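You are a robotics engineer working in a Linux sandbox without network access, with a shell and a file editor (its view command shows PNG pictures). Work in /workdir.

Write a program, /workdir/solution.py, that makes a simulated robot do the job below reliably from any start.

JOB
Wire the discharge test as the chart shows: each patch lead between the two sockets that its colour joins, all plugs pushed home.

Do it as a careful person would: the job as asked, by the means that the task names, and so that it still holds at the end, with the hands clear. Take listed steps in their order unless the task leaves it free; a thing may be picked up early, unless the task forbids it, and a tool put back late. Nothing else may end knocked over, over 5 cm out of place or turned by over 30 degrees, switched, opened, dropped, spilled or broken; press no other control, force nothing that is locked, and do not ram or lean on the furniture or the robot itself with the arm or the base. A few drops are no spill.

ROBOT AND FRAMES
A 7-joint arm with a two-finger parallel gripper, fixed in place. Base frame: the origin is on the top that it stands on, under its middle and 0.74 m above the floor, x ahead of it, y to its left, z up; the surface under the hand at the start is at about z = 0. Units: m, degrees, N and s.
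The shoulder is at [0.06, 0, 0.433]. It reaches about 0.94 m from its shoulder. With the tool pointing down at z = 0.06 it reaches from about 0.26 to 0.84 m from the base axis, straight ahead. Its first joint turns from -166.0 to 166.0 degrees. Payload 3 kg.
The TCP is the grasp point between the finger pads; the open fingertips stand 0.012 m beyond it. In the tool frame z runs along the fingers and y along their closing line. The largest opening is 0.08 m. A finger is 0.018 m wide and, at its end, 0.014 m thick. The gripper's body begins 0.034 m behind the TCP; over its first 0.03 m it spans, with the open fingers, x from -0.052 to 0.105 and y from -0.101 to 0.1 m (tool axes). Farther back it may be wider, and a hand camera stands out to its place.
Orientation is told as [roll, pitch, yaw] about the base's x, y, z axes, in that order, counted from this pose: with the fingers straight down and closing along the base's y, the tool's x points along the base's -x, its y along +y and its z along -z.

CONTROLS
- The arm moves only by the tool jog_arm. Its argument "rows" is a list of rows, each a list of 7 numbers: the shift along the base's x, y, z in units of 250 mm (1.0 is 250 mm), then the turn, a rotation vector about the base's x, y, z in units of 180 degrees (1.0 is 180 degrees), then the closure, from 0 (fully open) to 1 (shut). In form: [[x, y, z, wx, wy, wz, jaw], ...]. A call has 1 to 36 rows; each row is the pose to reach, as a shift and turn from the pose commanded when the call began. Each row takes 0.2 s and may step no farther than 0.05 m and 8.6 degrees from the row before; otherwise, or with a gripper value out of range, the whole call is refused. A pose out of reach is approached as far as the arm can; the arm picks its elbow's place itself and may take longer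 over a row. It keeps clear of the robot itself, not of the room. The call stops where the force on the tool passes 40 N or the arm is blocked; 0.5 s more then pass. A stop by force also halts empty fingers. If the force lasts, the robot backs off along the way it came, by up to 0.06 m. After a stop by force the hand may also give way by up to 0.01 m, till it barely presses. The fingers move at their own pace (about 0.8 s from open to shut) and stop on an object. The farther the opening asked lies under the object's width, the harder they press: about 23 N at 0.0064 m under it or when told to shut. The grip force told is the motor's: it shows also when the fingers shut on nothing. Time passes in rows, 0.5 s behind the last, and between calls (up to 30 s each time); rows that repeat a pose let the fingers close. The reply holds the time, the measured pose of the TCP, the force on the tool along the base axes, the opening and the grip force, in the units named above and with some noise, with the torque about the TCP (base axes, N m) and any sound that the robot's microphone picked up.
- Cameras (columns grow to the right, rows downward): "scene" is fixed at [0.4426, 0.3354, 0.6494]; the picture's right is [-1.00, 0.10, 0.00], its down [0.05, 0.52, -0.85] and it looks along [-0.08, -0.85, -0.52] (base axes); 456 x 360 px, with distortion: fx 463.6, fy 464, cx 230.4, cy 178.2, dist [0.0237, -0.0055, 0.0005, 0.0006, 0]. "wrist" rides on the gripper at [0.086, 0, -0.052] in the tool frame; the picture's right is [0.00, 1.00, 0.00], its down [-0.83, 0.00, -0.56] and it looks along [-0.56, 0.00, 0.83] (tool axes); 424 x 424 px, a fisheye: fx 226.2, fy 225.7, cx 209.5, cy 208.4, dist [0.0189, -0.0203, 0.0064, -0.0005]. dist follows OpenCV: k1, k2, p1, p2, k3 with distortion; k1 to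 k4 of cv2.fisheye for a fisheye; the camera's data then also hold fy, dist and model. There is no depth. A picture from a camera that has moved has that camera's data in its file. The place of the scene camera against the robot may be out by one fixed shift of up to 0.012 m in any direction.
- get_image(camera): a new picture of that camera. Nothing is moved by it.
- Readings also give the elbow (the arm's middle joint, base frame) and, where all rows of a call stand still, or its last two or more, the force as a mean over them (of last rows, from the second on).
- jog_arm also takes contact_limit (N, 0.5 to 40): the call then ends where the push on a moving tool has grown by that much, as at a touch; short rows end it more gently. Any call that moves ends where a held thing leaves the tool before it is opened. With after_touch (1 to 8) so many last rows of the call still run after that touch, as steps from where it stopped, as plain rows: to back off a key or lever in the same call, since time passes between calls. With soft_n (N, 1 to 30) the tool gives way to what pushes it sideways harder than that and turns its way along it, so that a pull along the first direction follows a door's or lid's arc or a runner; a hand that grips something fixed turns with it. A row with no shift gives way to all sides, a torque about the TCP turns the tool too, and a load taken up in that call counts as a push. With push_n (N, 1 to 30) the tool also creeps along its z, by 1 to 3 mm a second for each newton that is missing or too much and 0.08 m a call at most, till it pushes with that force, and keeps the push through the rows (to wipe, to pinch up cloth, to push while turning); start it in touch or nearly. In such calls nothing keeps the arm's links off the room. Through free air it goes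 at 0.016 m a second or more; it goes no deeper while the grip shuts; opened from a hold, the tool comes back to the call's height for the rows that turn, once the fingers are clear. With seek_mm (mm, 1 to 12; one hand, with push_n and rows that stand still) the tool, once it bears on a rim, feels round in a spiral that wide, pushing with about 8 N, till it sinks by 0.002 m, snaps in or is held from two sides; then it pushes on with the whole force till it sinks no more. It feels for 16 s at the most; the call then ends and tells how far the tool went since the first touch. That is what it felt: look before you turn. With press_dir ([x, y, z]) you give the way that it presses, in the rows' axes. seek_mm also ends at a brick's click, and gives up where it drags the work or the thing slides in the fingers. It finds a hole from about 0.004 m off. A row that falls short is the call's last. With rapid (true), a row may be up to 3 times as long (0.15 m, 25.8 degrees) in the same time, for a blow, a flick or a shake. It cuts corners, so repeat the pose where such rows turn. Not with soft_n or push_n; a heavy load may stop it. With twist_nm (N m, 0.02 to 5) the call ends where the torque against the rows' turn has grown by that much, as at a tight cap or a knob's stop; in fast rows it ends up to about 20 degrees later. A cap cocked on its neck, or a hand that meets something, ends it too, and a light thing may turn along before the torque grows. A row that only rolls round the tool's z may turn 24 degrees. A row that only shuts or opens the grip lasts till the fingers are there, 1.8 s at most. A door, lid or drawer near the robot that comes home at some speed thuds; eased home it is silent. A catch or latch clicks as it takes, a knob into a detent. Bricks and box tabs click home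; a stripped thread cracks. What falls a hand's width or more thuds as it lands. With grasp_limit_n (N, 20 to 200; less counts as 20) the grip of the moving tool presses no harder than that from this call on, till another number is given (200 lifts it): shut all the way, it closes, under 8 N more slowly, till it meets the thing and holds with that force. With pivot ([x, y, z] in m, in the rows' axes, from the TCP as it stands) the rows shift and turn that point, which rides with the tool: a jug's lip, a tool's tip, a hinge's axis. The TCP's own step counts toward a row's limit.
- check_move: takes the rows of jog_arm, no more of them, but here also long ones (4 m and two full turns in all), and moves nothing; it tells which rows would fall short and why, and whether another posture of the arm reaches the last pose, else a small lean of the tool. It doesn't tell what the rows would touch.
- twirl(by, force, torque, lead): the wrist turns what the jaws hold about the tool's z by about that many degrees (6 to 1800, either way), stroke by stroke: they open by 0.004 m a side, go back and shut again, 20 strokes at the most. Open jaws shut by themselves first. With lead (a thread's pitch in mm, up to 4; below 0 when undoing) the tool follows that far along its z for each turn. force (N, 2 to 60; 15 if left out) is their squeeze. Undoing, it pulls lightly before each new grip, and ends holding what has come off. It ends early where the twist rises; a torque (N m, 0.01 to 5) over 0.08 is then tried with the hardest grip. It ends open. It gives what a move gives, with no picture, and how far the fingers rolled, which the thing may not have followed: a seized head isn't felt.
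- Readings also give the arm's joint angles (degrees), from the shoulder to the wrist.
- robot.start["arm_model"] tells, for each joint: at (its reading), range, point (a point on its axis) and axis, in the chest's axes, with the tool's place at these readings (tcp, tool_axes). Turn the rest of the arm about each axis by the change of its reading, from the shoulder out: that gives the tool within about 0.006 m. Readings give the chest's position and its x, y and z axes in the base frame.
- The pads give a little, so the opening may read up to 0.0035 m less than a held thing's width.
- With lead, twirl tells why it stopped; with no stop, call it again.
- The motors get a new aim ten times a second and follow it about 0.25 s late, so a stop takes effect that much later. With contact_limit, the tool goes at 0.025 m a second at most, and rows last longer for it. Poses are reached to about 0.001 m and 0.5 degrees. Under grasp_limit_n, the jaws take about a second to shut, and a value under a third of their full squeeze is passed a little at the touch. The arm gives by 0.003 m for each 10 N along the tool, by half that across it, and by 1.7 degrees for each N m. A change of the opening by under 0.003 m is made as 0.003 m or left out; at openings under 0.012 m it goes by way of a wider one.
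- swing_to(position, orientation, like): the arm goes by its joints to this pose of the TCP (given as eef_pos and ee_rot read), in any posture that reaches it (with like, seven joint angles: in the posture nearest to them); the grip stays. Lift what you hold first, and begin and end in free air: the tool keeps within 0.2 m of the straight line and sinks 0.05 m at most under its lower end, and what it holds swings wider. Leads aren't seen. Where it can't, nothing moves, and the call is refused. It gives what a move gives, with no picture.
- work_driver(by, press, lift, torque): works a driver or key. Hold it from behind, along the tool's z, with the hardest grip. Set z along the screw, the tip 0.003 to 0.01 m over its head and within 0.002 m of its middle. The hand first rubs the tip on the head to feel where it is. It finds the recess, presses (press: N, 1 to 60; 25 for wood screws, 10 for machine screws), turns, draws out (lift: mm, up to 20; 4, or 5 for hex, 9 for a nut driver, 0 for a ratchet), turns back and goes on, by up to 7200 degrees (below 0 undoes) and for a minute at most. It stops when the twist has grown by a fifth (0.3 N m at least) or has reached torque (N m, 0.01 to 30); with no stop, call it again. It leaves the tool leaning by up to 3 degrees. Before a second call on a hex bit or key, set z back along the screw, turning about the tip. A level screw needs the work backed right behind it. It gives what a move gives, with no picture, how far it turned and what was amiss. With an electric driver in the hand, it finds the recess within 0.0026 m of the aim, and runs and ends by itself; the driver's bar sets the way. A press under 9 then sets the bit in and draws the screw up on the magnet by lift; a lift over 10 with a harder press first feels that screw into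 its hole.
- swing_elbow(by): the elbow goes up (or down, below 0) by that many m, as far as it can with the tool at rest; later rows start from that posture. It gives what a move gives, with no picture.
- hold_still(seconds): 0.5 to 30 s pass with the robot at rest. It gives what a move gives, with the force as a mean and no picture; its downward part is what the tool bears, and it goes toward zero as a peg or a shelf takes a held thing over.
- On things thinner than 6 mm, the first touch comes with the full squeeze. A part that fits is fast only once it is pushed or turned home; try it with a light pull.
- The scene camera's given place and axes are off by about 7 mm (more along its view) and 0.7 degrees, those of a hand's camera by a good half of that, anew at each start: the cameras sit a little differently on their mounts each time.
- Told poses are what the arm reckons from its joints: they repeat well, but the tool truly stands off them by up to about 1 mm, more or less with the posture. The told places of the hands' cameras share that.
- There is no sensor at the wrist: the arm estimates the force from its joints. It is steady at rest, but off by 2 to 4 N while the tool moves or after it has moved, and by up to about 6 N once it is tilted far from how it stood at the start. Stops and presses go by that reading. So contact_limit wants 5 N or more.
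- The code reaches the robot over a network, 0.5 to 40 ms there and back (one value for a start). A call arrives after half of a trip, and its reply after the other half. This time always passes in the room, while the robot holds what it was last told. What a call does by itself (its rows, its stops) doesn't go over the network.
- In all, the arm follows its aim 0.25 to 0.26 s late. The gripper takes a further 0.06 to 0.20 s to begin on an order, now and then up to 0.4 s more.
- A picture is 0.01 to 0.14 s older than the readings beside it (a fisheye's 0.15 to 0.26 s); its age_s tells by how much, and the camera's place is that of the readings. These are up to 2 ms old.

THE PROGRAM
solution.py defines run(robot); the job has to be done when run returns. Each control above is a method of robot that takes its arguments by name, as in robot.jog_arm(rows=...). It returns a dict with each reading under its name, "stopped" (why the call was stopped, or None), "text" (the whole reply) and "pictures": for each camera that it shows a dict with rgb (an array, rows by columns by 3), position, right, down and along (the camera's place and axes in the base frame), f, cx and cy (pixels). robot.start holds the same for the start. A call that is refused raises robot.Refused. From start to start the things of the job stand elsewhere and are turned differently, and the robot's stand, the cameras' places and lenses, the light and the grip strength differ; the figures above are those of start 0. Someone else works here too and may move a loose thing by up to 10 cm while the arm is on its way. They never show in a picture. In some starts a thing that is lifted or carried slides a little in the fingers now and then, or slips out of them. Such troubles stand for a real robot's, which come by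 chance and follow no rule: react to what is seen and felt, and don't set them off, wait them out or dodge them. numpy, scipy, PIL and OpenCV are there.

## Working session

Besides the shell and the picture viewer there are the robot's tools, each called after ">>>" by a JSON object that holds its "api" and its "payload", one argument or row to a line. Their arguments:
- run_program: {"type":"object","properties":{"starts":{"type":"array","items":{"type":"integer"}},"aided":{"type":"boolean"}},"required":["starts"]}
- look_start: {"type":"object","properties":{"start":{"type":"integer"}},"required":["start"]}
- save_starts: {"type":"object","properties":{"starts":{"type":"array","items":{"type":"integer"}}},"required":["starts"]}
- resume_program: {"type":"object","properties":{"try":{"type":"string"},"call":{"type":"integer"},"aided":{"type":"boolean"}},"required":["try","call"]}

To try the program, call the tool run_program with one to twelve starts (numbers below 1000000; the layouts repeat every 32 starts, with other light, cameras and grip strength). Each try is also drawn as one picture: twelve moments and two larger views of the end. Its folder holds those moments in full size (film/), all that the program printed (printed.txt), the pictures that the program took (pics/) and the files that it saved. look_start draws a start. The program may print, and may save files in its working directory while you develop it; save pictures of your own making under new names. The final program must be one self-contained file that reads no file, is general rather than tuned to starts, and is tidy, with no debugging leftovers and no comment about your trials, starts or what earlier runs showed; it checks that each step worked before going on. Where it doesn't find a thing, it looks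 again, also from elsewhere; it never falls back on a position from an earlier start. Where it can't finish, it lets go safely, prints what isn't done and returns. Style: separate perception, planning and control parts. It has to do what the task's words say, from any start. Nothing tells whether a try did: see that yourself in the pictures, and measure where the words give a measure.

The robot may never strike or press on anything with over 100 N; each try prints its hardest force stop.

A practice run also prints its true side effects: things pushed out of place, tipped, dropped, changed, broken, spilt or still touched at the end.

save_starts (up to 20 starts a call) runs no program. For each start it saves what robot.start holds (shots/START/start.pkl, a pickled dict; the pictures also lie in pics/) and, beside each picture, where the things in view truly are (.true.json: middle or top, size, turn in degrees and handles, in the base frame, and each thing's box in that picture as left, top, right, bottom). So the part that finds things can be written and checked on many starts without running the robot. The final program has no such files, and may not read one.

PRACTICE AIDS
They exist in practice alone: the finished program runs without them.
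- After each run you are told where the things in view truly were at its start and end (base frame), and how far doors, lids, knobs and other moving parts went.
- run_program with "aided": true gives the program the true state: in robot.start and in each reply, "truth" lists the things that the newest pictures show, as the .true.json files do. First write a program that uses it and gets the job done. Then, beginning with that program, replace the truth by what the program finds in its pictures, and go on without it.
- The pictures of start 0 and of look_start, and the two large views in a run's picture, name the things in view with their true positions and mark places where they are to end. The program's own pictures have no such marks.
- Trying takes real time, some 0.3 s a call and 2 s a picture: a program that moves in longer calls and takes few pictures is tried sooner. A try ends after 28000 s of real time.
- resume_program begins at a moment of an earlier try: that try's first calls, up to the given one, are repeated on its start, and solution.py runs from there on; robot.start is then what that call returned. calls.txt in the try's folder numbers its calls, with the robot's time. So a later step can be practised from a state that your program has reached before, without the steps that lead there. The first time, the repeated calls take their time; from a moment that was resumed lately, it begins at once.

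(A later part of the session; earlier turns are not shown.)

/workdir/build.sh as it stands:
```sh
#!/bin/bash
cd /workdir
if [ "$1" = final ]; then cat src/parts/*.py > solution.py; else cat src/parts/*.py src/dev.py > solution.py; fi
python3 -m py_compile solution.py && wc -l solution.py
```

>>> {"api": "run_program", "payload": {
  "starts": [26,27,28,29,30,31,116,113,118,120]
}}

```text
start 26: the program ran to its end; ended at 955 s after 594 calls; force stops 0; side effects: none; picture: runs/039_start26/film.png
truly, at the start (base frame, m): red patch lead middle [0.279, -0.058, 0.003]; red banana plug middle [0.352, -0.131, 0.007], turned -153.0 degrees; red banana plug middle [0.295, -0.16, 0.007], turned -153.0 degrees; yellow patch lead middle [0.592, 0.018, 0.005]; yellow banana plug middle [0.639, -0.075, 0.007], turned -172.0 degrees; yellow banana plug middle [0.572, -0.082, 0.007], turned -170.0 degrees; blue patch lead middle [0.532, -0.036, 0.003]; blue banana plug middle [0.529, -0.139, 0.007], turned 161.0 degrees; blue banana plug middle [0.468, -0.118, 0.007], turned 160.0 degrees; black patch lead middle [0.437, 0.045, 0.002]; black banana plug middle [0.217, -0.157, 0.007], turned -169.0 degrees; black banana plug middle [0.717, -0.057, 0.007], turned -169.0 degrees
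truly, at the end (base frame, m): red patch lead middle [0.623, -0.103, 0.02]; red banana plug middle [0.657, -0.198, 0.036], turned 180.0 degrees; red banana plug middle [0.592, -0.198, 0.036], turned 180.0 degrees; yellow patch lead middle [0.498, -0.103, 0.019]; yellow banana plug middle [0.532, -0.198, 0.036], turned -180.0 degrees; yellow banana plug middle [0.467, -0.198, 0.036], turned -180.0 degrees; blue patch lead middle [0.373, -0.102, 0.019]; blue banana plug middle [0.407, -0.198, 0.036], turned 180.0 degrees; blue banana plug middle [0.342, -0.198, 0.036], turned 180.0 degrees; black patch lead middle [0.525, -0.021, 0.01]; black banana plug middle [0.282, -0.198, 0.036], turned 180.0 degrees; black banana plug middle [0.717, -0.198, 0.036], turned 180.0 degrees; wiring chart middle [0.533, -0.434, 0.133], turned -180.0 degrees
All leads are wired as the chart shows.

start 27: the program ran to its end; ended at 1017 s after 651 calls; force stops 1, the hardest at 40 N; side effects: none; picture: runs/039_start27/film.png
truly, at the start (base frame, m): red patch lead middle [0.244, 0.349, 0.003]; red banana plug middle [0.311, 0.271, 0.007], turned -158.0 degrees; red banana plug middle [0.252, 0.246, 0.007], turned -158.0 degrees; yellow patch lead middle [0.395, 0.481, 0.003]; yellow banana plug middle [0.484, 0.43, 0.007], turned -137.0 degrees; yellow banana plug middle [0.437, 0.386, 0.007], turned -137.0 degrees; blue patch lead middle [0.343, 0.409, 0.003]; blue banana plug middle [0.424, 0.346, 0.007], turned -146.0 degrees; blue banana plug middle [0.371, 0.31, 0.007], turned -146.0 degrees; black patch lead middle [0.214, 0.431, 0.002]; black banana plug middle [0.191, 0.134, 0.007], turned -126.0 degrees; black banana plug middle [0.489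, 0.548, 0.007], turned -126.0 degrees
truly, at the end (base frame, m): red patch lead middle [0.44, 0.439, 0.025]; red banana plug middle [0.534, 0.396, 0.036], turned -135.0 degrees; red banana plug middle [0.488, 0.35, 0.036], turned -135.0 degrees; yellow patch lead middle [0.354, 0.351, 0.019]; yellow banana plug middle [0.446, 0.307, 0.036], turned -135.0 degrees; yellow banana plug middle [0.4, 0.261, 0.036], turned -135.0 degrees; blue patch lead middle [0.263, 0.259, 0.02]; blue banana plug middle [0.357, 0.219, 0.036], turned -135.0 degrees; blue banana plug middle [0.311, 0.173, 0.036], turned -135.0 degrees; black patch lead middle [0.325, 0.42, 0.016]; black banana plug middle [0.269, 0.131, 0.036], turned -135.0 degrees; black banana plug middle [0.577, 0.438, 0.036], turned -135.0 degrees; wiring chart middle [0.611, 0.127, 0.133], turned -136.0 degrees
Setback: the jaws stand at 12.0 mm
Setback: the plug lies badly in the fingers
All leads are wired as the chart shows.

start 28: the program ran to its end; ended at 934 s after 583 calls; force stops 0; side effects: none; picture: runs/039_start28/film.png
truly, at the start (base frame, m): red patch lead middle [0.452, 0.169, 0.003]; red banana plug middle [0.422, 0.071, 0.007], turned 145.0 degrees; red banana plug middle [0.37, 0.107, 0.007], turned 145.0 degrees; yellow patch lead middle [0.621, 0.174, 0.005]; yellow banana plug middle [0.619, 0.07, 0.007], turned 162.0 degrees; yellow banana plug middle [0.559, 0.093, 0.007], turned 162.0 degrees; blue patch lead middle [0.603, 0.09, 0.003]; blue banana plug middle [0.605, -0.013, 0.007], turned 163.0 degrees; blue banana plug middle [0.543, 0.005, 0.007], turned 163.0 degrees; black patch lead middle [0.505, 0.203, 0.002]; black banana plug middle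 [0.226, 0.094, 0.007], turned 169.0 degrees; black banana plug middle [0.727, 0.001, 0.007], turned 171.0 degrees; wiring chart middle [0.468, -0.294, 0.133], turned 177.0 degrees
truly, at the end (base frame, m): red patch lead middle [0.6, 0.026, 0.024]; red banana plug middle [0.657, -0.048, 0.036], turned -180.0 degrees; red banana plug middle [0.593, -0.048, 0.036], turned 174.0 degrees; yellow patch lead middle [0.493, 0.033, 0.028]; yellow banana plug middle [0.467, -0.048, 0.036], turned 0.0 degrees; yellow banana plug middle [0.532, -0.048, 0.036], turned 0.0 degrees; blue patch lead middle [0.391, 0.043, 0.019]; blue banana plug middle [0.407, -0.048, 0.036], turned 180.0 degrees; blue banana plug middle [0.343, -0.048, 0.036], turned 180.0 degrees; black patch lead middle [0.517, 0.132, 0.011]; black banana plug middle [0.283, -0.048, 0.036], turned 180.0 degrees; black banana plug middle [0.717, -0.048, 0.036], turned 180.0 degrees; wiring chart middle [0.468, -0.294, 0.133], turned 177.0 degrees
Setback: the plug lies badly in the fingers
All leads are wired as the chart shows.

start 29: the program ran to its end; ended at 810 s after 519 calls; force stops 0; side effects: none; picture: runs/039_start29/film.png
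truly, at the start (base frame, m): red patch lead middle [0.388, 0.306, 0.003]; red banana plug middle [0.44, 0.217, 0.007], turned -168.0 degrees; red banana plug middle [0.377, 0.203, 0.007], turned -168.0 degrees; yellow patch lead middle [0.559, 0.469, 0.003]; yellow banana plug middle [0.647, 0.417, 0.007], turned -138.0 degrees; yellow banana plug middle [0.599, 0.374, 0.007], turned -138.0 degrees; blue patch lead middle [0.445, 0.45, 0.005]; blue banana plug middle [0.543, 0.413, 0.007], turned -127.0 degrees; blue banana plug middle [0.501, 0.365, 0.007], turned -128.0 degrees; black patch lead middle [0.37, 0.363, 0.003]; black banana plug middle [0.352, 0.064, 0.007], turned -125.0 degrees; black banana plug middle [0.64, 0.487, 0.007], turned -122.0 degrees; wiring chart middle [0.759, 0.148, 0.133], turned -141.0 degrees
truly, at the end (base frame, m): red patch lead middle [0.584, 0.44, 0.021]; red banana plug middle [0.676, 0.396, 0.036], turned -135.0 degrees; red banana plug middle [0.63, 0.35, 0.036], turned -135.0 degrees; yellow patch lead middle [0.497, 0.353, 0.02]; yellow banana plug middle [0.587, 0.307, 0.036], turned -135.0 degrees; yellow banana plug middle [0.541, 0.261, 0.036], turned -135.0 degrees; blue patch lead middle [0.417, 0.268, 0.019]; blue banana plug middle [0.499, 0.219, 0.036], turned -135.0 degrees; blue banana plug middle [0.453, 0.173, 0.036], turned -135.0 degrees; black patch lead middle [0.447, 0.355, 0.011]; black banana plug middle [0.41, 0.131, 0.036], turned -135.0 degrees; black banana plug middle [0.718, 0.438, 0.036], turned -135.0 degrees; wiring chart middle [0.759, 0.148, 0.133], turned -141.0 degrees
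All leads are wired as the chart shows.

start 30: the program ran to its end; ended at 716 s after 458 calls; force stops 0; side effects: none; picture: runs/039_start30/film.png
truly, at the start (base frame, m): red patch lead middle [0.28, 0.371, 0.003]; red banana plug middle [0.368, 0.316, 0.007], turned -141.0 degrees; red banana plug middle [0.318, 0.275, 0.007], turned -141.0 degrees; yellow patch lead middle [0.435, 0.557, 0.003]; yellow banana plug middle [0.528, 0.512, 0.007], turned -134.0 degrees; yellow banana plug middle [0.484, 0.466, 0.007], turned -134.0 degrees; blue patch lead middle [0.347, 0.424, 0.003]; blue banana plug middle [0.447, 0.402, 0.007], turned -120.0 degrees; blue banana plug middle [0.415, 0.346, 0.007], turned -120.0 degrees; black patch lead middle [0.301, 0.523, 0.002]; black banana plug middle [0.282, 0.225, 0.007], turned -125.0 degrees; black banana plug middle [0.574, 0.644, 0.007], turned -125.0 degrees; wiring chart middle [0.67, 0.206, 0.133], turned -135.0 degrees
truly, at the end (base frame, m): red patch lead middle [0.512, 0.509, 0.019]; red banana plug middle [0.605, 0.466, 0.036], turned -135.0 degrees; red banana plug middle [0.559, 0.42, 0.036], turned -135.0 degrees; yellow patch lead middle [0.425, 0.421, 0.02]; yellow banana plug middle [0.516, 0.378, 0.036], turned -135.0 degrees; yellow banana plug middle [0.471, 0.332, 0.036], turned -135.0 degrees; blue patch lead middle [0.336, 0.333, 0.02]; blue banana plug middle [0.428, 0.29, 0.036], turned -135.0 degrees; blue banana plug middle [0.382, 0.244, 0.036], turned -135.0 degrees; black patch lead middle [0.356, 0.474, 0.01]; black banana plug middle [0.34, 0.201, 0.036], turned -135.0 degrees; black banana plug middle [0.647, 0.509, 0.036], turned -135.0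 degrees; wiring chart middle [0.67, 0.206, 0.133], turned -135.0 degrees
All leads are wired as the chart shows.

start 31: the program ran to its end; ended at 1215 s after 737 calls; force stops 0; side effects: none; picture: runs/039_start31/film.png
truly, at the start (base frame, m): red patch lead middle [0.134, 0.316, 0.003]; red banana plug middle [0.237, 0.313, 0.007], turned -110.0 degrees; red banana plug middle [0.215, 0.253, 0.007], turned -110.0 degrees; yellow patch lead middle [0.372, 0.545, 0.003]; yellow banana plug middle [0.449, 0.478, 0.007], turned -149.0 degrees; yellow banana plug middle [0.394, 0.445, 0.007], turned -149.0 degrees; blue patch lead middle [0.236, 0.311, 0.003]; blue banana plug middle [0.339, 0.309, 0.007], turned -109.0 degrees; blue banana plug middle [0.318, 0.249, 0.007], turned -109.0 degrees; black patch lead middle [0.429, 0.425, 0.004]; black banana plug middle [0.264, 0.194, 0.007], turned -144.0 degrees; black banana plug middle [0.676, 0.494, 0.007], turned -144.0 degrees
truly, at the end (base frame, m): red patch lead middle [0.471, 0.384, 0.033]; red banana plug middle [0.488, 0.35, 0.036], turned -135.0 degrees; red banana plug middle [0.534, 0.396, 0.036], turned 53.0 degrees; yellow patch lead middle [0.353, 0.349, 0.018]; yellow banana plug middle [0.446, 0.307, 0.036], turned -135.0 degrees; yellow banana plug middle [0.4, 0.261, 0.036], turned -135.0 degrees; blue patch lead middle [0.258, 0.246, 0.017]; blue banana plug middle [0.357, 0.219, 0.036], turned -135.0 degrees; blue banana plug middle [0.311, 0.173, 0.036], turned -135.0 degrees; black patch lead middle [0.345, 0.384, 0.012]; black banana plug middle [0.269, 0.131, 0.036], turned -135.0 degrees; black banana plug middle [0.577, 0.438, 0.036], turned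 -135.0 degrees; wiring chart middle [0.569, 0.114, 0.133], turned -132.0 degrees
Setback: the arm was stopped on its way (stopped in row 5: the force on the tool changed by as much as was asked; the commanded pose now lies on the row's line, as far along as the tool got)
Setback: the arm was stopped on its way (stopped in row 2: the force on the tool changed by as much as was asked; the commanded pose now lies on the row's line, as far along as the tool got)
Setback: the arm didn't reach its aim
All leads are wired as the chart shows.

start 116: the program ran to its end; ended at 1006 s after 623 calls; force stops 0; side effects: none; picture: runs/039_start116/film.png
truly, at the start (base frame, m): red patch lead middle [0.196, 0.315, 0.003]; red banana plug middle [0.284, 0.262, 0.007], turned -139.0 degrees; red banana plug middle [0.236, 0.22, 0.007], turned -139.0 degrees; yellow patch lead middle [0.44, 0.594, 0.003]; yellow banana plug middle [0.494, 0.506, 0.007], turned -167.0 degrees; yellow banana plug middle [0.431, 0.491, 0.007], turned -167.0 degrees; blue patch lead middle [0.316, 0.458, 0.003]; blue banana plug middle [0.389, 0.386, 0.007], turned -152.0 degrees; blue banana plug middle [0.333, 0.357, 0.007], turned -152.0 degrees; black patch lead middle [0.214, 0.526, 0.002]; black banana plug middle [0.149, 0.235, 0.007], turned -134.0 degrees; black banana plug middle [0.503, 0.602, 0.007], turned -134.0 degrees; wiring chart middle [0.502, 0.111, 0.133], turned -132.0 degrees
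truly, at the end (base frame, m): red patch lead middle [0.409, 0.477, 0.02]; red banana plug middle [0.499, 0.431, 0.036], turned -135.0 degrees; red banana plug middle [0.453, 0.385, 0.036], turned -135.0 degrees; yellow patch lead middle [0.327, 0.372, 0.025]; yellow banana plug middle [0.41, 0.343, 0.036], turned -135.0 degrees; yellow banana plug middle [0.364, 0.297, 0.036], turned -135.0 degrees; blue patch lead middle [0.23, 0.298, 0.019]; blue banana plug middle [0.322, 0.254, 0.036], turned -135.0 degrees; blue banana plug middle [0.276, 0.208, 0.036], turned -135.0 degrees; black patch lead middle [0.272, 0.458, 0.011]; black banana plug middle [0.233, 0.166, 0.036], turned -134.0 degrees; black banana plug middle [0.541, 0.474, 0.036], turned -135.0 degrees; wiring chart middle [0.502, 0.111, 0.133], turned -132.0 degrees
All leads are wired as the chart shows.

start 113: the program ran to its end; ended at 839 s after 531 calls; force stops 0; side effects: none; picture: runs/039_start113/film.png
truly, at the start (base frame, m): red patch lead middle [0.604, 0.4, 0.006]; red banana plug middle [0.504, 0.425, 0.007], turned 57.0 degrees; red banana plug middle [0.537, 0.48, 0.007], turned 58.0 degrees; yellow patch lead middle [0.371, 0.29, 0.003]; yellow banana plug middle [0.268, 0.291, 0.007], turned 72.0 degrees; yellow banana plug middle [0.288, 0.352, 0.007], turned 72.0 degrees; blue patch lead middle [0.431, 0.347, 0.003]; blue banana plug middle [0.344, 0.401, 0.007], turned 41.0 degrees; blue banana plug middle [0.392, 0.442, 0.007], turned 41.0 degrees; black patch lead middle [0.485, 0.344, 0.002]; black banana plug middle [0.55, 0.635, 0.007], turned 46.0 degrees; black banana plug middle [0.196, 0.268, 0.007], turned 46.0 degrees
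truly, at the end (base frame, m): red patch lead middle [0.336, 0.339, 0.02]; red banana plug middle [0.244, 0.382, 0.036], turned 45.0 degrees; red banana plug middle [0.29, 0.428, 0.036], turned 45.0 degrees; yellow patch lead middle [0.424, 0.427, 0.019]; yellow banana plug middle [0.332, 0.47, 0.036], turned 45.0 degrees; yellow banana plug middle [0.378, 0.516, 0.036], turned 45.0 degrees; blue patch lead middle [0.516, 0.519, 0.023]; blue banana plug middle [0.421, 0.559, 0.036], turned 45.0 degrees; blue banana plug middle [0.466, 0.605, 0.036], turned 45.0 degrees; black patch lead middle [0.465, 0.352, 0.01]; black banana plug middle [0.509, 0.647, 0.036], turned 45.0 degrees; black banana plug middle [0.201, 0.34, 0.036], turned 45.0 degrees; wiring chart middle [0.21, 0.668, 0.133], turned 47.0 degrees
All leads are wired as the chart shows.

start 118: the program ran to its end; ended at 838 s after 539 calls; force stops 0; side effects: none; picture: runs/039_start118/film.png
truly, at the start (base frame, m): red patch lead middle [0.289, 0.347, 0.003]; red banana plug middle [0.368, 0.281, 0.007], turned -148.0 degrees; red banana plug middle [0.314, 0.247, 0.007], turned -148.0 degrees; yellow patch lead middle [0.481, 0.571, 0.005]; yellow banana plug middle [0.551, 0.495, 0.007], turned -156.0 degrees; yellow banana plug middle [0.492, 0.468, 0.007], turned -156.0 degrees; blue patch lead middle [0.401, 0.475, 0.006]; blue banana plug middle [0.479, 0.41, 0.007], turned -149.0 degrees; blue banana plug middle [0.425, 0.374, 0.007], turned -148.0 degrees; black patch lead middle [0.414, 0.476, 0.003]; black banana plug middle [0.295, 0.202, 0.007], turned -145.0 degrees; black banana plug middle [0.712, 0.495, 0.007], turned -145.0 degrees; wiring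 chart middle [0.633, 0.156, 0.133], turned -135.0 degrees
truly, at the end (base frame, m): red patch lead middle [0.48, 0.477, 0.02]; red banana plug middle [0.57, 0.431, 0.036], turned -135.0 degrees; red banana plug middle [0.524, 0.385, 0.036], turned -135.0 degrees; yellow patch lead middle [0.389, 0.385, 0.019]; yellow banana plug middle [0.481, 0.343, 0.036], turned -135.0 degrees; yellow banana plug middle [0.435, 0.297, 0.036], turned -135.0 degrees; blue patch lead middle [0.301, 0.298, 0.02]; blue banana plug middle [0.393, 0.254, 0.036], turned -135.0 degrees; blue banana plug middle [0.347, 0.208, 0.036], turned -135.0 degrees; black patch lead middle [0.357, 0.418, 0.011]; black banana plug middle [0.304, 0.166, 0.036], turned -135.0 degrees; black banana plug middle [0.612, 0.474, 0.036], turned -135.0 degrees; wiring chart middle [0.633, 0.156, 0.133], turned -135.0 degrees
All leads are wired as the chart shows.

start 120: the program ran to its end; ended at 1135 s after 730 calls; force stops 0; side effects: none; picture: runs/039_start120/film.png
truly, at the start (base frame, m): red patch lead middle [0.323, 0.301, 0.004]; red banana plug middle [0.373, 0.211, 0.007], turned -169.0 degrees; red banana plug middle [0.31, 0.199, 0.007], turned -170.0 degrees; yellow patch lead middle [0.403, 0.445, 0.008]; yellow banana plug middle [0.502, 0.416, 0.007], turned -125.0 degrees; yellow banana plug middle [0.466, 0.364, 0.007], turned -123.0 degrees; blue patch lead middle [0.401, 0.388, 0.005]; blue banana plug middle [0.46, 0.303, 0.007], turned -162.0 degrees; blue banana plug middle [0.398, 0.285, 0.007], turned -163.0 degrees; black patch lead middle [0.412, 0.393, 0.003]; black banana plug middle [0.337, 0.104, 0.007], turned -137.0 degrees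; black banana plug middle [0.704, 0.457, 0.007], turned -136.0 degrees
truly, at the end (base frame, m): red patch lead middle [0.574, 0.348, 0.019]; red banana plug middle [0.605, 0.325, 0.036], turned -135.0 degrees; red banana plug middle [0.559, 0.279, 0.036], turned -135.0 degrees; yellow patch lead middle [0.425, 0.28, 0.019]; yellow banana plug middle [0.516, 0.237, 0.036], turned -135.0 degrees; yellow banana plug middle [0.471, 0.191, 0.036], turned -135.0 degrees; blue patch lead middle [0.336, 0.192, 0.021]; blue banana plug middle [0.428, 0.148, 0.036], turned -135.0 degrees; blue banana plug middle [0.382, 0.102, 0.036], turned -135.0 degrees; black patch lead middle [0.375, 0.331, 0.01]; black banana plug middle [0.34, 0.06, 0.036], turned -135.0 degrees; black banana plug middle [0.647, 0.367, 0.036], turned -135.0 degrees; wiring chart middle [0.643, 0.034, 0.133], turned -132.0 degrees
Setback: something was in the fingers' way
Setback: something was in the fingers' way
Setback: something was in the fingers' way
All leads are wired as the chart shows.
```

```bash
cd /workdir && head -5 runs/039_start27/calls.txt | cut -c1-250; grep -n -i -E "force|stop" runs/039_start27/calls.txt | grep -v "as much as was asked" | cut -c1-300 | head -20; cat t_un.py; ls runs/039_start27 runs/039_start27/film
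```

```text
1 0.0 s get_image
2 3.7 s jog_arm
3 5.4 s jog_arm
4 5.4 s get_image
5 7.8 s jog_arm
exec(open('lib.py').read())
def load(run):
    "shots of an unaided try, rebuilt from the saved pictures"
    out=[]
    for f in sorted(glob.glob(f'runs/{run}/pics/*_wrist.png'),key=lambda f:int(os.path.basename(f).split('_')[0])):
        d=json.load(open(f[:-3]+'json'));d['rgb']=cv2.imread(f)[...,::-1].copy()
        C=np.array([d['right'],d['down'],d['along']]).T;M=np.array([[0,1,0],[-.83,0,-.56],[-.56,0,.83]]).T
        A=C@M.T;u,_,v=np.linalg.svd(A);A=u@v
        out.append((os.path.basename(f),Shot(d,np.array(d['position'])-A@[.086,0,-.052],A,.08)))
    return out
if __name__=='__main__':
    S=load('035_start20');b0=Run('036_start20').bench
    print([n for n,_ in S[:14]])
    b=measure_bench([s for _,s in S[2:11]],b0.frame);print(b.frame.origin,b.frame.heading,b.mount)
    for k in (16,12,8,4):
        ss=S[len(S)-k:len(S)-k+4];V=[View(s,b) for _,s in ss]
        print([n for n,_ in ss],[mm(b.frame.from_base(s.tcp)[1]) for _,s in ss],{s:(lambda g:g and round(g*1000,1))(seat_gap(V,c,b.sockets[s])) for c in COLOURS for s in W[c]})
    home=seated_plug('black',b.sockets[7]);V=sorted(V,key=lambda v:abs(v.position[1]-b.sockets[7,1]))[:2]
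    ims=[]
    for v in V:
        ims+=[crop(v,replace(home,centre=home.along(-.0056)),half=45,k=3),crop(v,home,(v.colours['black']**3*v.table).astype(np.float32),half=45,k=3)]
    cv2.imwrite('v/a.png',np.hstack(ims))
runs/039_start27:
calls.txt
film
film.png
pics
printed.txt
solution.py

runs/039_start27/film:
00_0s.png
01_33s.png
02_72s.png
03_117s.png
04_169s.png
05_242s.png
06_338s.png
07_467s.png
08_644s.png
09_754s.png
10_885s.png
11_1017s.png
```

View /workdir/runs/039_start31/film.png

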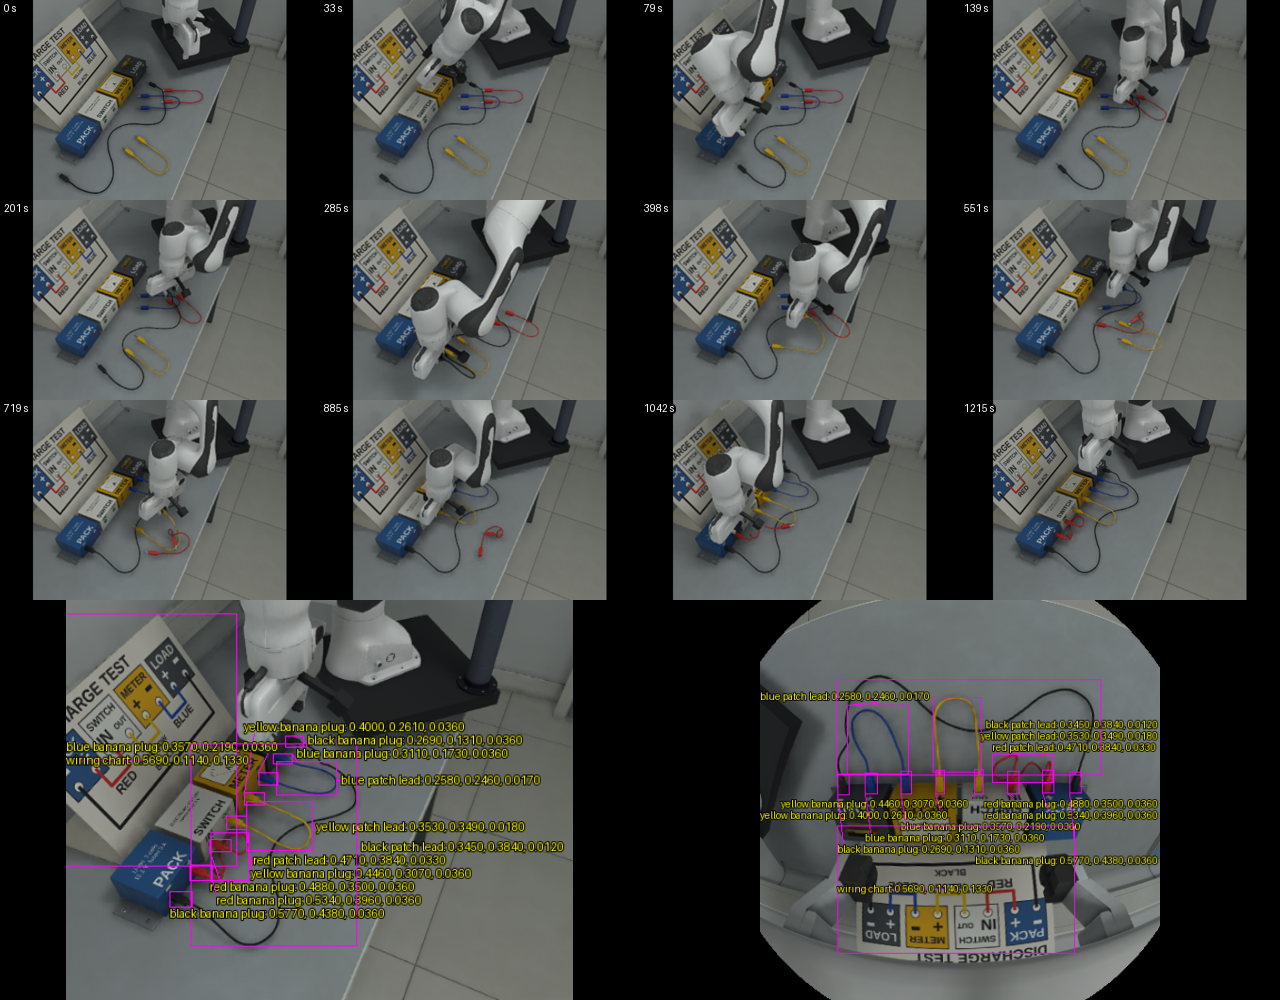

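```bash
cd /workdir && cmp solution.py v/final_039.py && cp -r src/parts v/parts_bak_039 && ./build.sh
```

```text
1925 solution.py
```

>>> {"api": "run_program", "payload": {
  "starts": [27,31,59,63,60,58,48,49,50,51,57,62],
  "aided": true
}}

```text
start 27: the program ran to its end; ended at 860 s after 548 calls; force stops 0; side effects: none; picture: runs/040_start27/film.png
truly, at the start (base frame, m): red patch lead middle [0.244, 0.349, 0.003]; red banana plug middle [0.311, 0.271, 0.007], turned -158.0 degrees; red banana plug middle [0.252, 0.246, 0.007], turned -158.0 degrees; yellow patch lead middle [0.395, 0.481, 0.003]; yellow banana plug middle [0.484, 0.43, 0.007], turned -137.0 degrees; yellow banana plug middle [0.437, 0.386, 0.007], turned -137.0 degrees; blue patch lead middle [0.343, 0.409, 0.003]; blue banana plug middle [0.424, 0.346, 0.007], turned -146.0 degrees; blue banana plug middle [0.371, 0.31, 0.007], turned -146.0 degrees; black patch lead middle [0.214, 0.431, 0.002]; black banana plug middle [0.191, 0.134, 0.007], turned -126.0 degrees; black banana plug middle [0.489, 0.548, 0.007], turned -126.0 degrees
truly, at the end (base frame, m): red patch lead middle [0.442, 0.439, 0.02]; red banana plug middle [0.534, 0.396, 0.036], turned -135.0 degrees; red banana plug middle [0.488, 0.35, 0.036], turned -135.0 degrees; yellow patch lead middle [0.353, 0.35, 0.019]; yellow banana plug middle [0.446, 0.307, 0.036], turned -135.0 degrees; yellow banana plug middle [0.4, 0.261, 0.036], turned -135.0 degrees; blue patch lead middle [0.266, 0.262, 0.02]; blue banana plug middle [0.357, 0.219, 0.036], turned -135.0 degrees; blue banana plug middle [0.311, 0.173, 0.036], turned -135.0 degrees; black patch lead middle [0.311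, 0.419, 0.012]; black banana plug middle [0.269, 0.13, 0.036], turned -135.0 degrees; black banana plug middle [0.577, 0.438, 0.036], turned -135.0 degrees; wiring chart middle [0.611, 0.127, 0.133], turned -136.0 degrees
All leads are wired as the chart shows. steps 19 setbacks 0 t 860 cpu 71

start 31: the program ran to its end; ended at 1030 s after 635 calls; force stops 0; side effects: none; picture: runs/040_start31/film.png
truly, at the start (base frame, m): red patch lead middle [0.134, 0.316, 0.003]; red banana plug middle [0.237, 0.313, 0.007], turned -110.0 degrees; red banana plug middle [0.215, 0.253, 0.007], turned -110.0 degrees; yellow patch lead middle [0.372, 0.545, 0.003]; yellow banana plug middle [0.449, 0.478, 0.007], turned -149.0 degrees; yellow banana plug middle [0.394, 0.445, 0.007], turned -149.0 degrees; blue patch lead middle [0.236, 0.311, 0.003]; blue banana plug middle [0.339, 0.309, 0.007], turned -109.0 degrees; blue banana plug middle [0.318, 0.249, 0.007], turned -109.0 degrees; black patch lead middle [0.429, 0.425, 0.004]; black banana plug middle [0.264, 0.194, 0.007], turned -144.0 degrees; black banana plug middle [0.676, 0.494, 0.007], turned -144.0 degrees
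truly, at the end (base frame, m): red patch lead middle [0.471, 0.415, 0.027]; red banana plug middle [0.488, 0.35, 0.036], turned 45.0 degrees; red banana plug middle [0.534, 0.396, 0.036], turned -126.0 degrees; yellow patch lead middle [0.356, 0.353, 0.021]; yellow banana plug middle [0.446, 0.307, 0.036], turned -135.0 degrees; yellow banana plug middle [0.4, 0.261, 0.036], turned -135.0 degrees; blue patch lead middle [0.258, 0.234, 0.016]; blue banana plug middle [0.357, 0.219, 0.036], turned -135.0 degrees; blue banana plug middle [0.311, 0.173, 0.036], turned -135.0 degrees; black patch lead middle [0.368, 0.391, 0.012]; black banana plug middle [0.269, 0.131, 0.036], turned -135.0 degrees; black banana plug middle [0.577, 0.438, 0.036], turned -135.0 degrees; wiring chart middle [0.569, 0.114, 0.133], turned -132.0 degrees
All leads are wired as the chart shows. steps 23 setbacks 1 t 1030 cpu 89

start 59: the program ran to its end; ended at 839 s after 509 calls; force stops 0; side effects: none; picture: runs/040_start59/film.png
truly, at the start (base frame, m): red patch lead middle [0.244, 0.349, 0.003]; red banana plug middle [0.311, 0.271, 0.007], turned -158.0 degrees; red banana plug middle [0.252, 0.246, 0.007], turned -158.0 degrees; yellow patch lead middle [0.395, 0.481, 0.003]; yellow banana plug middle [0.484, 0.43, 0.007], turned -137.0 degrees; yellow banana plug middle [0.437, 0.386, 0.007], turned -137.0 degrees; blue patch lead middle [0.343, 0.409, 0.003]; blue banana plug middle [0.424, 0.346, 0.007], turned -146.0 degrees; blue banana plug middle [0.371, 0.31, 0.007], turned -146.0 degrees; black patch lead middle [0.214, 0.431, 0.002]; black banana plug middle [0.191, 0.134, 0.007], turned -126.0 degrees; black banana plug middle [0.489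, 0.548, 0.007], turned -126.0 degrees
truly, at the end (base frame, m): red patch lead middle [0.441, 0.439, 0.02]; red banana plug middle [0.534, 0.396, 0.036], turned -135.0 degrees; red banana plug middle [0.488, 0.35, 0.036], turned -135.0 degrees; yellow patch lead middle [0.353, 0.35, 0.019]; yellow banana plug middle [0.446, 0.307, 0.036], turned -135.0 degrees; yellow banana plug middle [0.4, 0.261, 0.036], turned -135.0 degrees; blue patch lead middle [0.265, 0.262, 0.02]; blue banana plug middle [0.357, 0.219, 0.036], turned -135.0 degrees; blue banana plug middle [0.311, 0.173, 0.036], turned -135.0 degrees; black patch lead middle [0.311, 0.419, 0.012]; black banana plug middle [0.269, 0.131, 0.036], turned -135.0 degrees; black banana plug middle [0.577, 0.438, 0.036], turned -135.0 degrees; wiring chart middle [0.611, 0.127, 0.133], turned -136.0 degrees
All leads are wired as the chart shows. steps 19 setbacks 0 t 838 cpu 71

start 63: the program ran to its end; ended at 1075 s after 684 calls; force stops 1, the hardest at 40 N; side effects: none; picture: runs/040_start63/film.png
truly, at the start (base frame, m): red patch lead middle [0.134, 0.316, 0.003]; red banana plug middle [0.237, 0.313, 0.007], turned -110.0 degrees; red banana plug middle [0.215, 0.253, 0.007], turned -110.0 degrees; yellow patch lead middle [0.372, 0.545, 0.003]; yellow banana plug middle [0.449, 0.478, 0.007], turned -149.0 degrees; yellow banana plug middle [0.394, 0.445, 0.007], turned -149.0 degrees; blue patch lead middle [0.236, 0.311, 0.003]; blue banana plug middle [0.339, 0.309, 0.007], turned -109.0 degrees; blue banana plug middle [0.318, 0.249, 0.007], turned -109.0 degrees; black patch lead middle [0.429, 0.425, 0.004]; black banana plug middle [0.264, 0.194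, 0.007], turned -144.0 degrees; black banana plug middle [0.676, 0.494, 0.007], turned -144.0 degrees; wiring chart middle [0.569, 0.114, 0.133], turned -132.0 degrees
truly, at the end (base frame, m): red patch lead middle [0.446, 0.444, 0.023]; red banana plug middle [0.534, 0.396, 0.036], turned -135.0 degrees; red banana plug middle [0.488, 0.35, 0.036], turned -135.0 degrees; yellow patch lead middle [0.357, 0.354, 0.021]; yellow banana plug middle [0.446, 0.307, 0.036], turned -135.0 degrees; yellow banana plug middle [0.4, 0.261, 0.036], turned -135.0 degrees; blue patch lead middle [0.257, 0.244, 0.018]; blue banana plug middle [0.357, 0.219, 0.036], turned -135.0 degrees; blue banana plug middle [0.311, 0.173, 0.036], turned -135.0 degrees; black patch lead middle [0.347, 0.39, 0.011]; black banana plug middle [0.269, 0.131, 0.036], turned -135.0 degrees; black banana plug middle [0.577, 0.438, 0.036], turned -135.0 degrees; wiring chart middle [0.569, 0.114, 0.133], turned -132.0 degrees
All leads are wired as the chart shows. steps 23 setbacks 2 t 1075 cpu 99

start 60: the program ran to its end; ended at 884 s after 565 calls; force stops 0; side effects: none; picture: runs/040_start60/film.png
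truly, at the start (base frame, m): red patch lead middle [0.452, 0.169, 0.003]; red banana plug middle [0.422, 0.071, 0.007], turned 145.0 degrees; red banana plug middle [0.37, 0.107, 0.007], turned 145.0 degrees; yellow patch lead middle [0.621, 0.174, 0.005]; yellow banana plug middle [0.619, 0.07, 0.007], turned 162.0 degrees; yellow banana plug middle [0.559, 0.093, 0.007], turned 162.0 degrees; blue patch lead middle [0.603, 0.09, 0.003]; blue banana plug middle [0.605, -0.013, 0.007], turned 163.0 degrees; blue banana plug middle [0.543, 0.005, 0.007], turned 163.0 degrees; black patch lead middle [0.505, 0.203, 0.002]; black banana plug middle [0.226, 0.094, 0.007], turned 169.0 degrees; black banana plug middle [0.727, 0.001, 0.007], turned 171.0 degrees; wiring chart middle [0.468, -0.294, 0.133], turned 177.0 degrees
truly, at the end (base frame, m): red patch lead middle [0.614, 0.029, 0.032]; red banana plug middle [0.658, -0.048, 0.036], turned 180.0 degrees; red banana plug middle [0.592, -0.048, 0.036], turned -180.0 degrees; yellow patch lead middle [0.5, 0.04, 0.02]; yellow banana plug middle [0.467, -0.048, 0.036], turned -180.0 degrees; yellow banana plug middle [0.532, -0.048, 0.036], turned -180.0 degrees; blue patch lead middle [0.378, 0.047, 0.019]; blue banana plug middle [0.408, -0.048, 0.036], turned 180.0 degrees; blue banana plug middle [0.342, -0.048, 0.036], turned 180.0 degrees; black patch lead middle [0.516, 0.132, 0.011]; black banana plug middle [0.282, -0.048, 0.036], turned 180.0 degrees; black banana plug middle [0.717, -0.048, 0.036], turned 180.0 degrees; wiring chart middle [0.468, -0.294, 0.133], turned 177.0 degrees
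All leads are wired as the chart shows. steps 17 setbacks 0 t 884 cpu 76

start 58: the program ran to its end; ended at 921 s after 572 calls; force stops 0; side effects: none; picture: runs/040_start58/film.png
truly, at the start (base frame, m): red patch lead middle [0.279, -0.058, 0.003]; red banana plug middle [0.352, -0.131, 0.007], turned -153.0 degrees; red banana plug middle [0.295, -0.16, 0.007], turned -153.0 degrees; yellow patch lead middle [0.592, 0.018, 0.005]; yellow banana plug middle [0.639, -0.075, 0.007], turned -172.0 degrees; yellow banana plug middle [0.572, -0.082, 0.007], turned -170.0 degrees; blue patch lead middle [0.532, -0.036, 0.003]; blue banana plug middle [0.529, -0.139, 0.007], turned 161.0 degrees; blue banana plug middle [0.469, -0.118, 0.007], turned 160.0 degrees; black patch lead middle [0.437, 0.045, 0.002]; black banana plug middle [0.217, -0.157, 0.007], turned -169.0 degrees; black banana plug middle [0.717, -0.057, 0.007], turned -169.0 degrees
truly, at the end (base frame, m): red patch lead middle [0.622, -0.102, 0.02]; red banana plug middle [0.657, -0.198, 0.036], turned -180.0 degrees; red banana plug middle [0.592, -0.198, 0.036], turned -180.0 degrees; yellow patch lead middle [0.498, -0.102, 0.019]; yellow banana plug middle [0.532, -0.198, 0.036], turned -180.0 degrees; yellow banana plug middle [0.468, -0.198, 0.036], turned 180.0 degrees; blue patch lead middle [0.373, -0.102, 0.02]; blue banana plug middle [0.408, -0.198, 0.036], turned 180.0 degrees; blue banana plug middle [0.343, -0.198, 0.036], turned 180.0 degrees; black patch lead middle [0.524, -0.021, 0.01]; black banana plug middle [0.283, -0.198, 0.036], turned 180.0 degrees; black banana plug middle [0.718, -0.198, 0.036], turned 180.0 degrees; wiring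 chart middle [0.533, -0.434, 0.133], turned -180.0 degrees
All leads are wired as the chart shows. steps 21 setbacks 0 t 921 cpu 83

start 48: the program ran to its end; ended at 807 s after 500 calls; force stops 0; side effects: none; picture: runs/040_start48/film.png
truly, at the start (base frame, m): red patch lead middle [0.292, -0.202, 0.005]; red banana plug middle [0.234, -0.286, 0.007], turned 126.0 degrees; red banana plug middle [0.193, -0.236, 0.007], turned 127.0 degrees; yellow patch lead middle [0.527, -0.506, 0.003]; yellow banana plug middle [0.433, -0.548, 0.007], turned 96.0 degrees; yellow banana plug middle [0.427, -0.484, 0.007], turned 96.0 degrees; blue patch lead middle [0.42, -0.387, 0.003]; blue banana plug middle [0.334, -0.443, 0.007], turned 105.0 degrees; blue banana plug middle [0.317, -0.381, 0.007], turned 105.0 degrees; black patch lead middle [0.427, -0.315, 0.002]; black banana plug middle [0.132, -0.27, 0.007], turned 139.0 degrees; black banana plug middle [0.523, -0.599, 0.007], turned 140.0 degrees; wiring chart middle [0.1, -0.627, 0.133], turned 132.0 degrees
truly, at the end (base frame, m): red patch lead middle [0.403, -0.477, 0.02]; red banana plug middle [0.36, -0.57, 0.036], turned 135.0 degrees; red banana plug middle [0.314, -0.524, 0.036], turned 135.0 degrees; yellow patch lead middle [0.315, -0.389, 0.019]; yellow banana plug middle [0.272, -0.481, 0.036], turned 135.0 degrees; yellow banana plug middle [0.226, -0.435, 0.036], turned 135.0 degrees; blue patch lead middle [0.227, -0.301, 0.019]; blue banana plug middle [0.184, -0.393, 0.036], turned 135.0 degrees; blue banana plug middle [0.138, -0.347, 0.036], turned 135.0 degrees; black patch lead middle [0.38, -0.333, 0.01]; black banana plug middle [0.095, -0.304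, 0.036], turned 135.0 degrees; black banana plug middle [0.403, -0.612, 0.036], turned 135.0 degrees; wiring chart middle [0.1, -0.627, 0.133], turned 132.0 degrees
All leads are wired as the chart shows. steps 18 setbacks 0 t 807 cpu 70

start 49: the program ran to its end; ended at 816 s after 513 calls; force stops 0; side effects: none; picture: runs/040_start49/film.png
truly, at the start (base frame, m): red patch lead middle [0.603, 0.401, 0.006]; red banana plug middle [0.504, 0.425, 0.007], turned 57.0 degrees; red banana plug middle [0.537, 0.48, 0.007], turned 58.0 degrees; yellow patch lead middle [0.371, 0.29, 0.003]; yellow banana plug middle [0.268, 0.291, 0.007], turned 72.0 degrees; yellow banana plug middle [0.288, 0.352, 0.007], turned 72.0 degrees; blue patch lead middle [0.431, 0.347, 0.003]; blue banana plug middle [0.344, 0.401, 0.007], turned 41.0 degrees; blue banana plug middle [0.392, 0.442, 0.007], turned 41.0 degrees; black patch lead middle [0.485, 0.344, 0.002]; black banana plug middle [0.55, 0.635, 0.007], turned 46.0 degrees; black banana plug middle [0.196, 0.268, 0.007], turned 46.0 degrees; wiring chart middle [0.21, 0.668, 0.133], turned 47.0 degrees
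truly, at the end (base frame, m): red patch lead middle [0.336, 0.339, 0.019]; red banana plug middle [0.244, 0.382, 0.036], turned 45.0 degrees; red banana plug middle [0.29, 0.428, 0.036], turned 45.0 degrees; yellow patch lead middle [0.424, 0.427, 0.019]; yellow banana plug middle [0.332, 0.471, 0.036], turned 45.0 degrees; yellow banana plug middle [0.378, 0.516, 0.036], turned 45.0 degrees; blue patch lead middle [0.512, 0.516, 0.019]; blue banana plug middle [0.42, 0.559, 0.036], turned 45.0 degrees; blue banana plug middle [0.466, 0.605, 0.036], turned 45.0 degrees; black patch lead middle [0.465, 0.352, 0.01]; black banana plug middle [0.509, 0.647, 0.036], turned 45.0 degrees; black banana plug middle [0.201, 0.34, 0.036], turned 45.0 degrees; wiring chart middle [0.21, 0.668, 0.133], turned 47.0 degrees
All leads are wired as the chart shows. steps 19 setbacks 0 t 816 cpu 70

start 50: the program ran to its end; ended at 810 s after 516 calls; force stops 0; side effects: none; picture: runs/040_start50/film.png
truly, at the start (base frame, m): red patch lead middle [0.296, 0.436, 0.003]; red banana plug middle [0.351, 0.352, 0.007], turned -165.0 degrees; red banana plug middle [0.304, 0.334, 0.007], turned -161.0 degrees; yellow patch lead middle [0.403, 0.474, 0.003]; yellow banana plug middle [0.504, 0.453, 0.007], turned -120.0 degrees; yellow banana plug middle [0.472, 0.397, 0.007], turned -120.0 degrees; blue patch lead middle [0.373, 0.358, 0.003]; blue banana plug middle [0.451, 0.29, 0.007], turned -149.0 degrees; blue banana plug middle [0.396, 0.257, 0.007], turned -149.0 degrees; black patch lead middle [0.324, 0.494, 0.002]; black banana plug middle [0.228, 0.208, 0.007], turned -142.0 degrees; black banana plug middle [0.628, 0.525, 0.007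], turned -142.0 degrees
truly, at the end (base frame, m): red patch lead middle [0.477, 0.404, 0.021]; red banana plug middle [0.57, 0.36, 0.036], turned -135.0 degrees; red banana plug middle [0.524, 0.314, 0.036], turned -135.0 degrees; yellow patch lead middle [0.392, 0.318, 0.021]; yellow banana plug middle [0.481, 0.272, 0.036], turned -135.0 degrees; yellow banana plug middle [0.435, 0.226, 0.036], turned -135.0 degrees; blue patch lead middle [0.303, 0.229, 0.019]; blue banana plug middle [0.393, 0.183, 0.036], turned -135.0 degrees; blue banana plug middle [0.347, 0.138, 0.036], turned -135.0 degrees; black patch lead middle [0.349, 0.39, 0.01]; black banana plug middle [0.304, 0.095, 0.036], turned -135.0 degrees; black banana plug middle [0.612, 0.403, 0.036], turned -135.0 degrees; wiring chart middle [0.631, 0.062, 0.133], turned -133.0 degrees
All leads are wired as the chart shows. steps 18 setbacks 0 t 810 cpu 75

start 51: the program ran to its end; ended at 810 s after 510 calls; force stops 0; side effects: none; picture: runs/040_start51/film.png
truly, at the start (base frame, m): red patch lead middle [0.387, 0.036, 0.003]; red banana plug middle [0.384, -0.067, 0.007], turned 160.0 degrees; red banana plug middle [0.324, -0.045, 0.007], turned 160.0 degrees; yellow patch lead middle [0.551, 0.12, 0.005]; yellow banana plug middle [0.585, 0.021, 0.007], turned -178.0 degrees; yellow banana plug middle [0.522, 0.023, 0.007], turned -178.0 degrees; blue patch lead middle [0.502, 0.01, 0.003]; blue banana plug middle [0.528, -0.09, 0.007], turned 177.0 degrees; blue banana plug middle [0.464, -0.086, 0.007], turned 177.0 degrees; black patch lead middle [0.453, 0.06, 0.002]; black banana plug middle [0.199, -0.104, 0.007], turned 177.0 degrees; black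 banana plug middle [0.71, -0.098, 0.007], turned -179.0 degrees
truly, at the end (base frame, m): red patch lead middle [0.622, -0.052, 0.02]; red banana plug middle [0.657, -0.148, 0.036], turned 180.0 degrees; red banana plug middle [0.592, -0.148, 0.036], turned -180.0 degrees; yellow patch lead middle [0.502, -0.053, 0.02]; yellow banana plug middle [0.532, -0.148, 0.036], turned -180.0 degrees; yellow banana plug middle [0.467, -0.148, 0.036], turned -180.0 degrees; blue patch lead middle [0.374, -0.052, 0.021]; blue banana plug middle [0.407, -0.148, 0.036], turned -180.0 degrees; blue banana plug middle [0.342, -0.148, 0.036], turned -180.0 degrees; black patch lead middle [0.528, 0.026, 0.01]; black banana plug middle [0.283, -0.148, 0.036], turned 180.0 degrees; black banana plug middle [0.717, -0.148, 0.036], turned 180.0 degrees; wiring chart middle [0.511, -0.374, 0.133], turned -180.0 degrees
All leads are wired as the chart shows. steps 19 setbacks 1 t 810 cpu 76

start 57: the program ran to its end; ended at 891 s after 572 calls; force stops 0; side effects: none; picture: runs/040_start57/film.png
truly, at the start (base frame, m): red patch lead middle [0.158, 0.351, 0.003]; red banana plug middle [0.261, 0.345, 0.007], turned -111.0 degrees; red banana plug middle [0.238, 0.286, 0.007], turned -111.0 degrees; yellow patch lead middle [0.439, 0.581, 0.003]; yellow banana plug middle [0.518, 0.517, 0.007], turned -147.0 degrees; yellow banana plug middle [0.465, 0.482, 0.007], turned -147.0 degrees; blue patch lead middle [0.259, 0.464, 0.003]; blue banana plug middle [0.347, 0.412, 0.007], turned -138.0 degrees; blue banana plug middle [0.3, 0.369, 0.007], turned -138.0 degrees; black patch lead middle [0.263, 0.522, 0.002]; black banana plug middle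 [0.179, 0.236, 0.007], turned -138.0 degrees; black banana plug middle [0.557, 0.579, 0.007], turned -138.0 degrees; wiring chart middle [0.635, 0.24, 0.133], turned -140.0 degrees
truly, at the end (base frame, m): red patch lead middle [0.442, 0.509, 0.02]; red banana plug middle [0.534, 0.466, 0.036], turned -135.0 degrees; red banana plug middle [0.488, 0.42, 0.036], turned -135.0 degrees; yellow patch lead middle [0.354, 0.421, 0.019]; yellow banana plug middle [0.446, 0.378, 0.036], turned -135.0 degrees; yellow banana plug middle [0.4, 0.332, 0.036], turned -135.0 degrees; blue patch lead middle [0.266, 0.333, 0.02]; blue banana plug middle [0.357, 0.29, 0.036], turned -135.0 degrees; blue banana plug middle [0.311, 0.244, 0.036], turned -135.0 degrees; black patch lead middle [0.306, 0.492, 0.01]; black banana plug middle [0.269, 0.201, 0.036], turned -135.0 degrees; black banana plug middle [0.577, 0.509, 0.036], turned -135.0 degrees; wiring chart middle [0.635, 0.24, 0.133], turned -140.0 degrees
All leads are wired as the chart shows. steps 20 setbacks 0 t 891 cpu 78

start 62: the program ran to its end; ended at 802 s after 529 calls; force stops 0; side effects: none; picture: runs/040_start62/film.png
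truly, at the start (base frame, m): red patch lead middle [0.28, 0.371, 0.003]; red banana plug middle [0.368, 0.316, 0.007], turned -141.0 degrees; red banana plug middle [0.318, 0.275, 0.007], turned -141.0 degrees; yellow patch lead middle [0.435, 0.557, 0.003]; yellow banana plug middle [0.528, 0.512, 0.007], turned -134.0 degrees; yellow banana plug middle [0.484, 0.466, 0.007], turned -134.0 degrees; blue patch lead middle [0.347, 0.424, 0.003]; blue banana plug middle [0.447, 0.402, 0.007], turned -120.0 degrees; blue banana plug middle [0.415, 0.346, 0.007], turned -120.0 degrees; black patch lead middle [0.301, 0.523, 0.002]; black banana plug middle [0.282, 0.225, 0.007], turned -125.0 degrees; black banana plug middle [0.574, 0.644, 0.007], turned -125.0 degrees
truly, at the end (base frame, m): red patch lead middle [0.512, 0.509, 0.02]; red banana plug middle [0.605, 0.466, 0.036], turned -135.0 degrees; red banana plug middle [0.559, 0.42, 0.036], turned -135.0 degrees; yellow patch lead middle [0.424, 0.421, 0.02]; yellow banana plug middle [0.516, 0.378, 0.036], turned -135.0 degrees; yellow banana plug middle [0.471, 0.332, 0.036], turned -135.0 degrees; blue patch lead middle [0.336, 0.333, 0.02]; blue banana plug middle [0.428, 0.29, 0.036], turned -135.0 degrees; blue banana plug middle [0.382, 0.244, 0.036], turned -135.0 degrees; black patch lead middle [0.357, 0.474, 0.01]; black banana plug middle [0.34, 0.201, 0.036], turned -135.0 degrees; black banana plug middle [0.647, 0.509, 0.036], turned -135.0 degrees; wiring chart middle [0.67, 0.206, 0.133], turned -135.0 degrees
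All leads are wired as the chart shows. steps 17 setbacks 1 t 802 cpu 72
```

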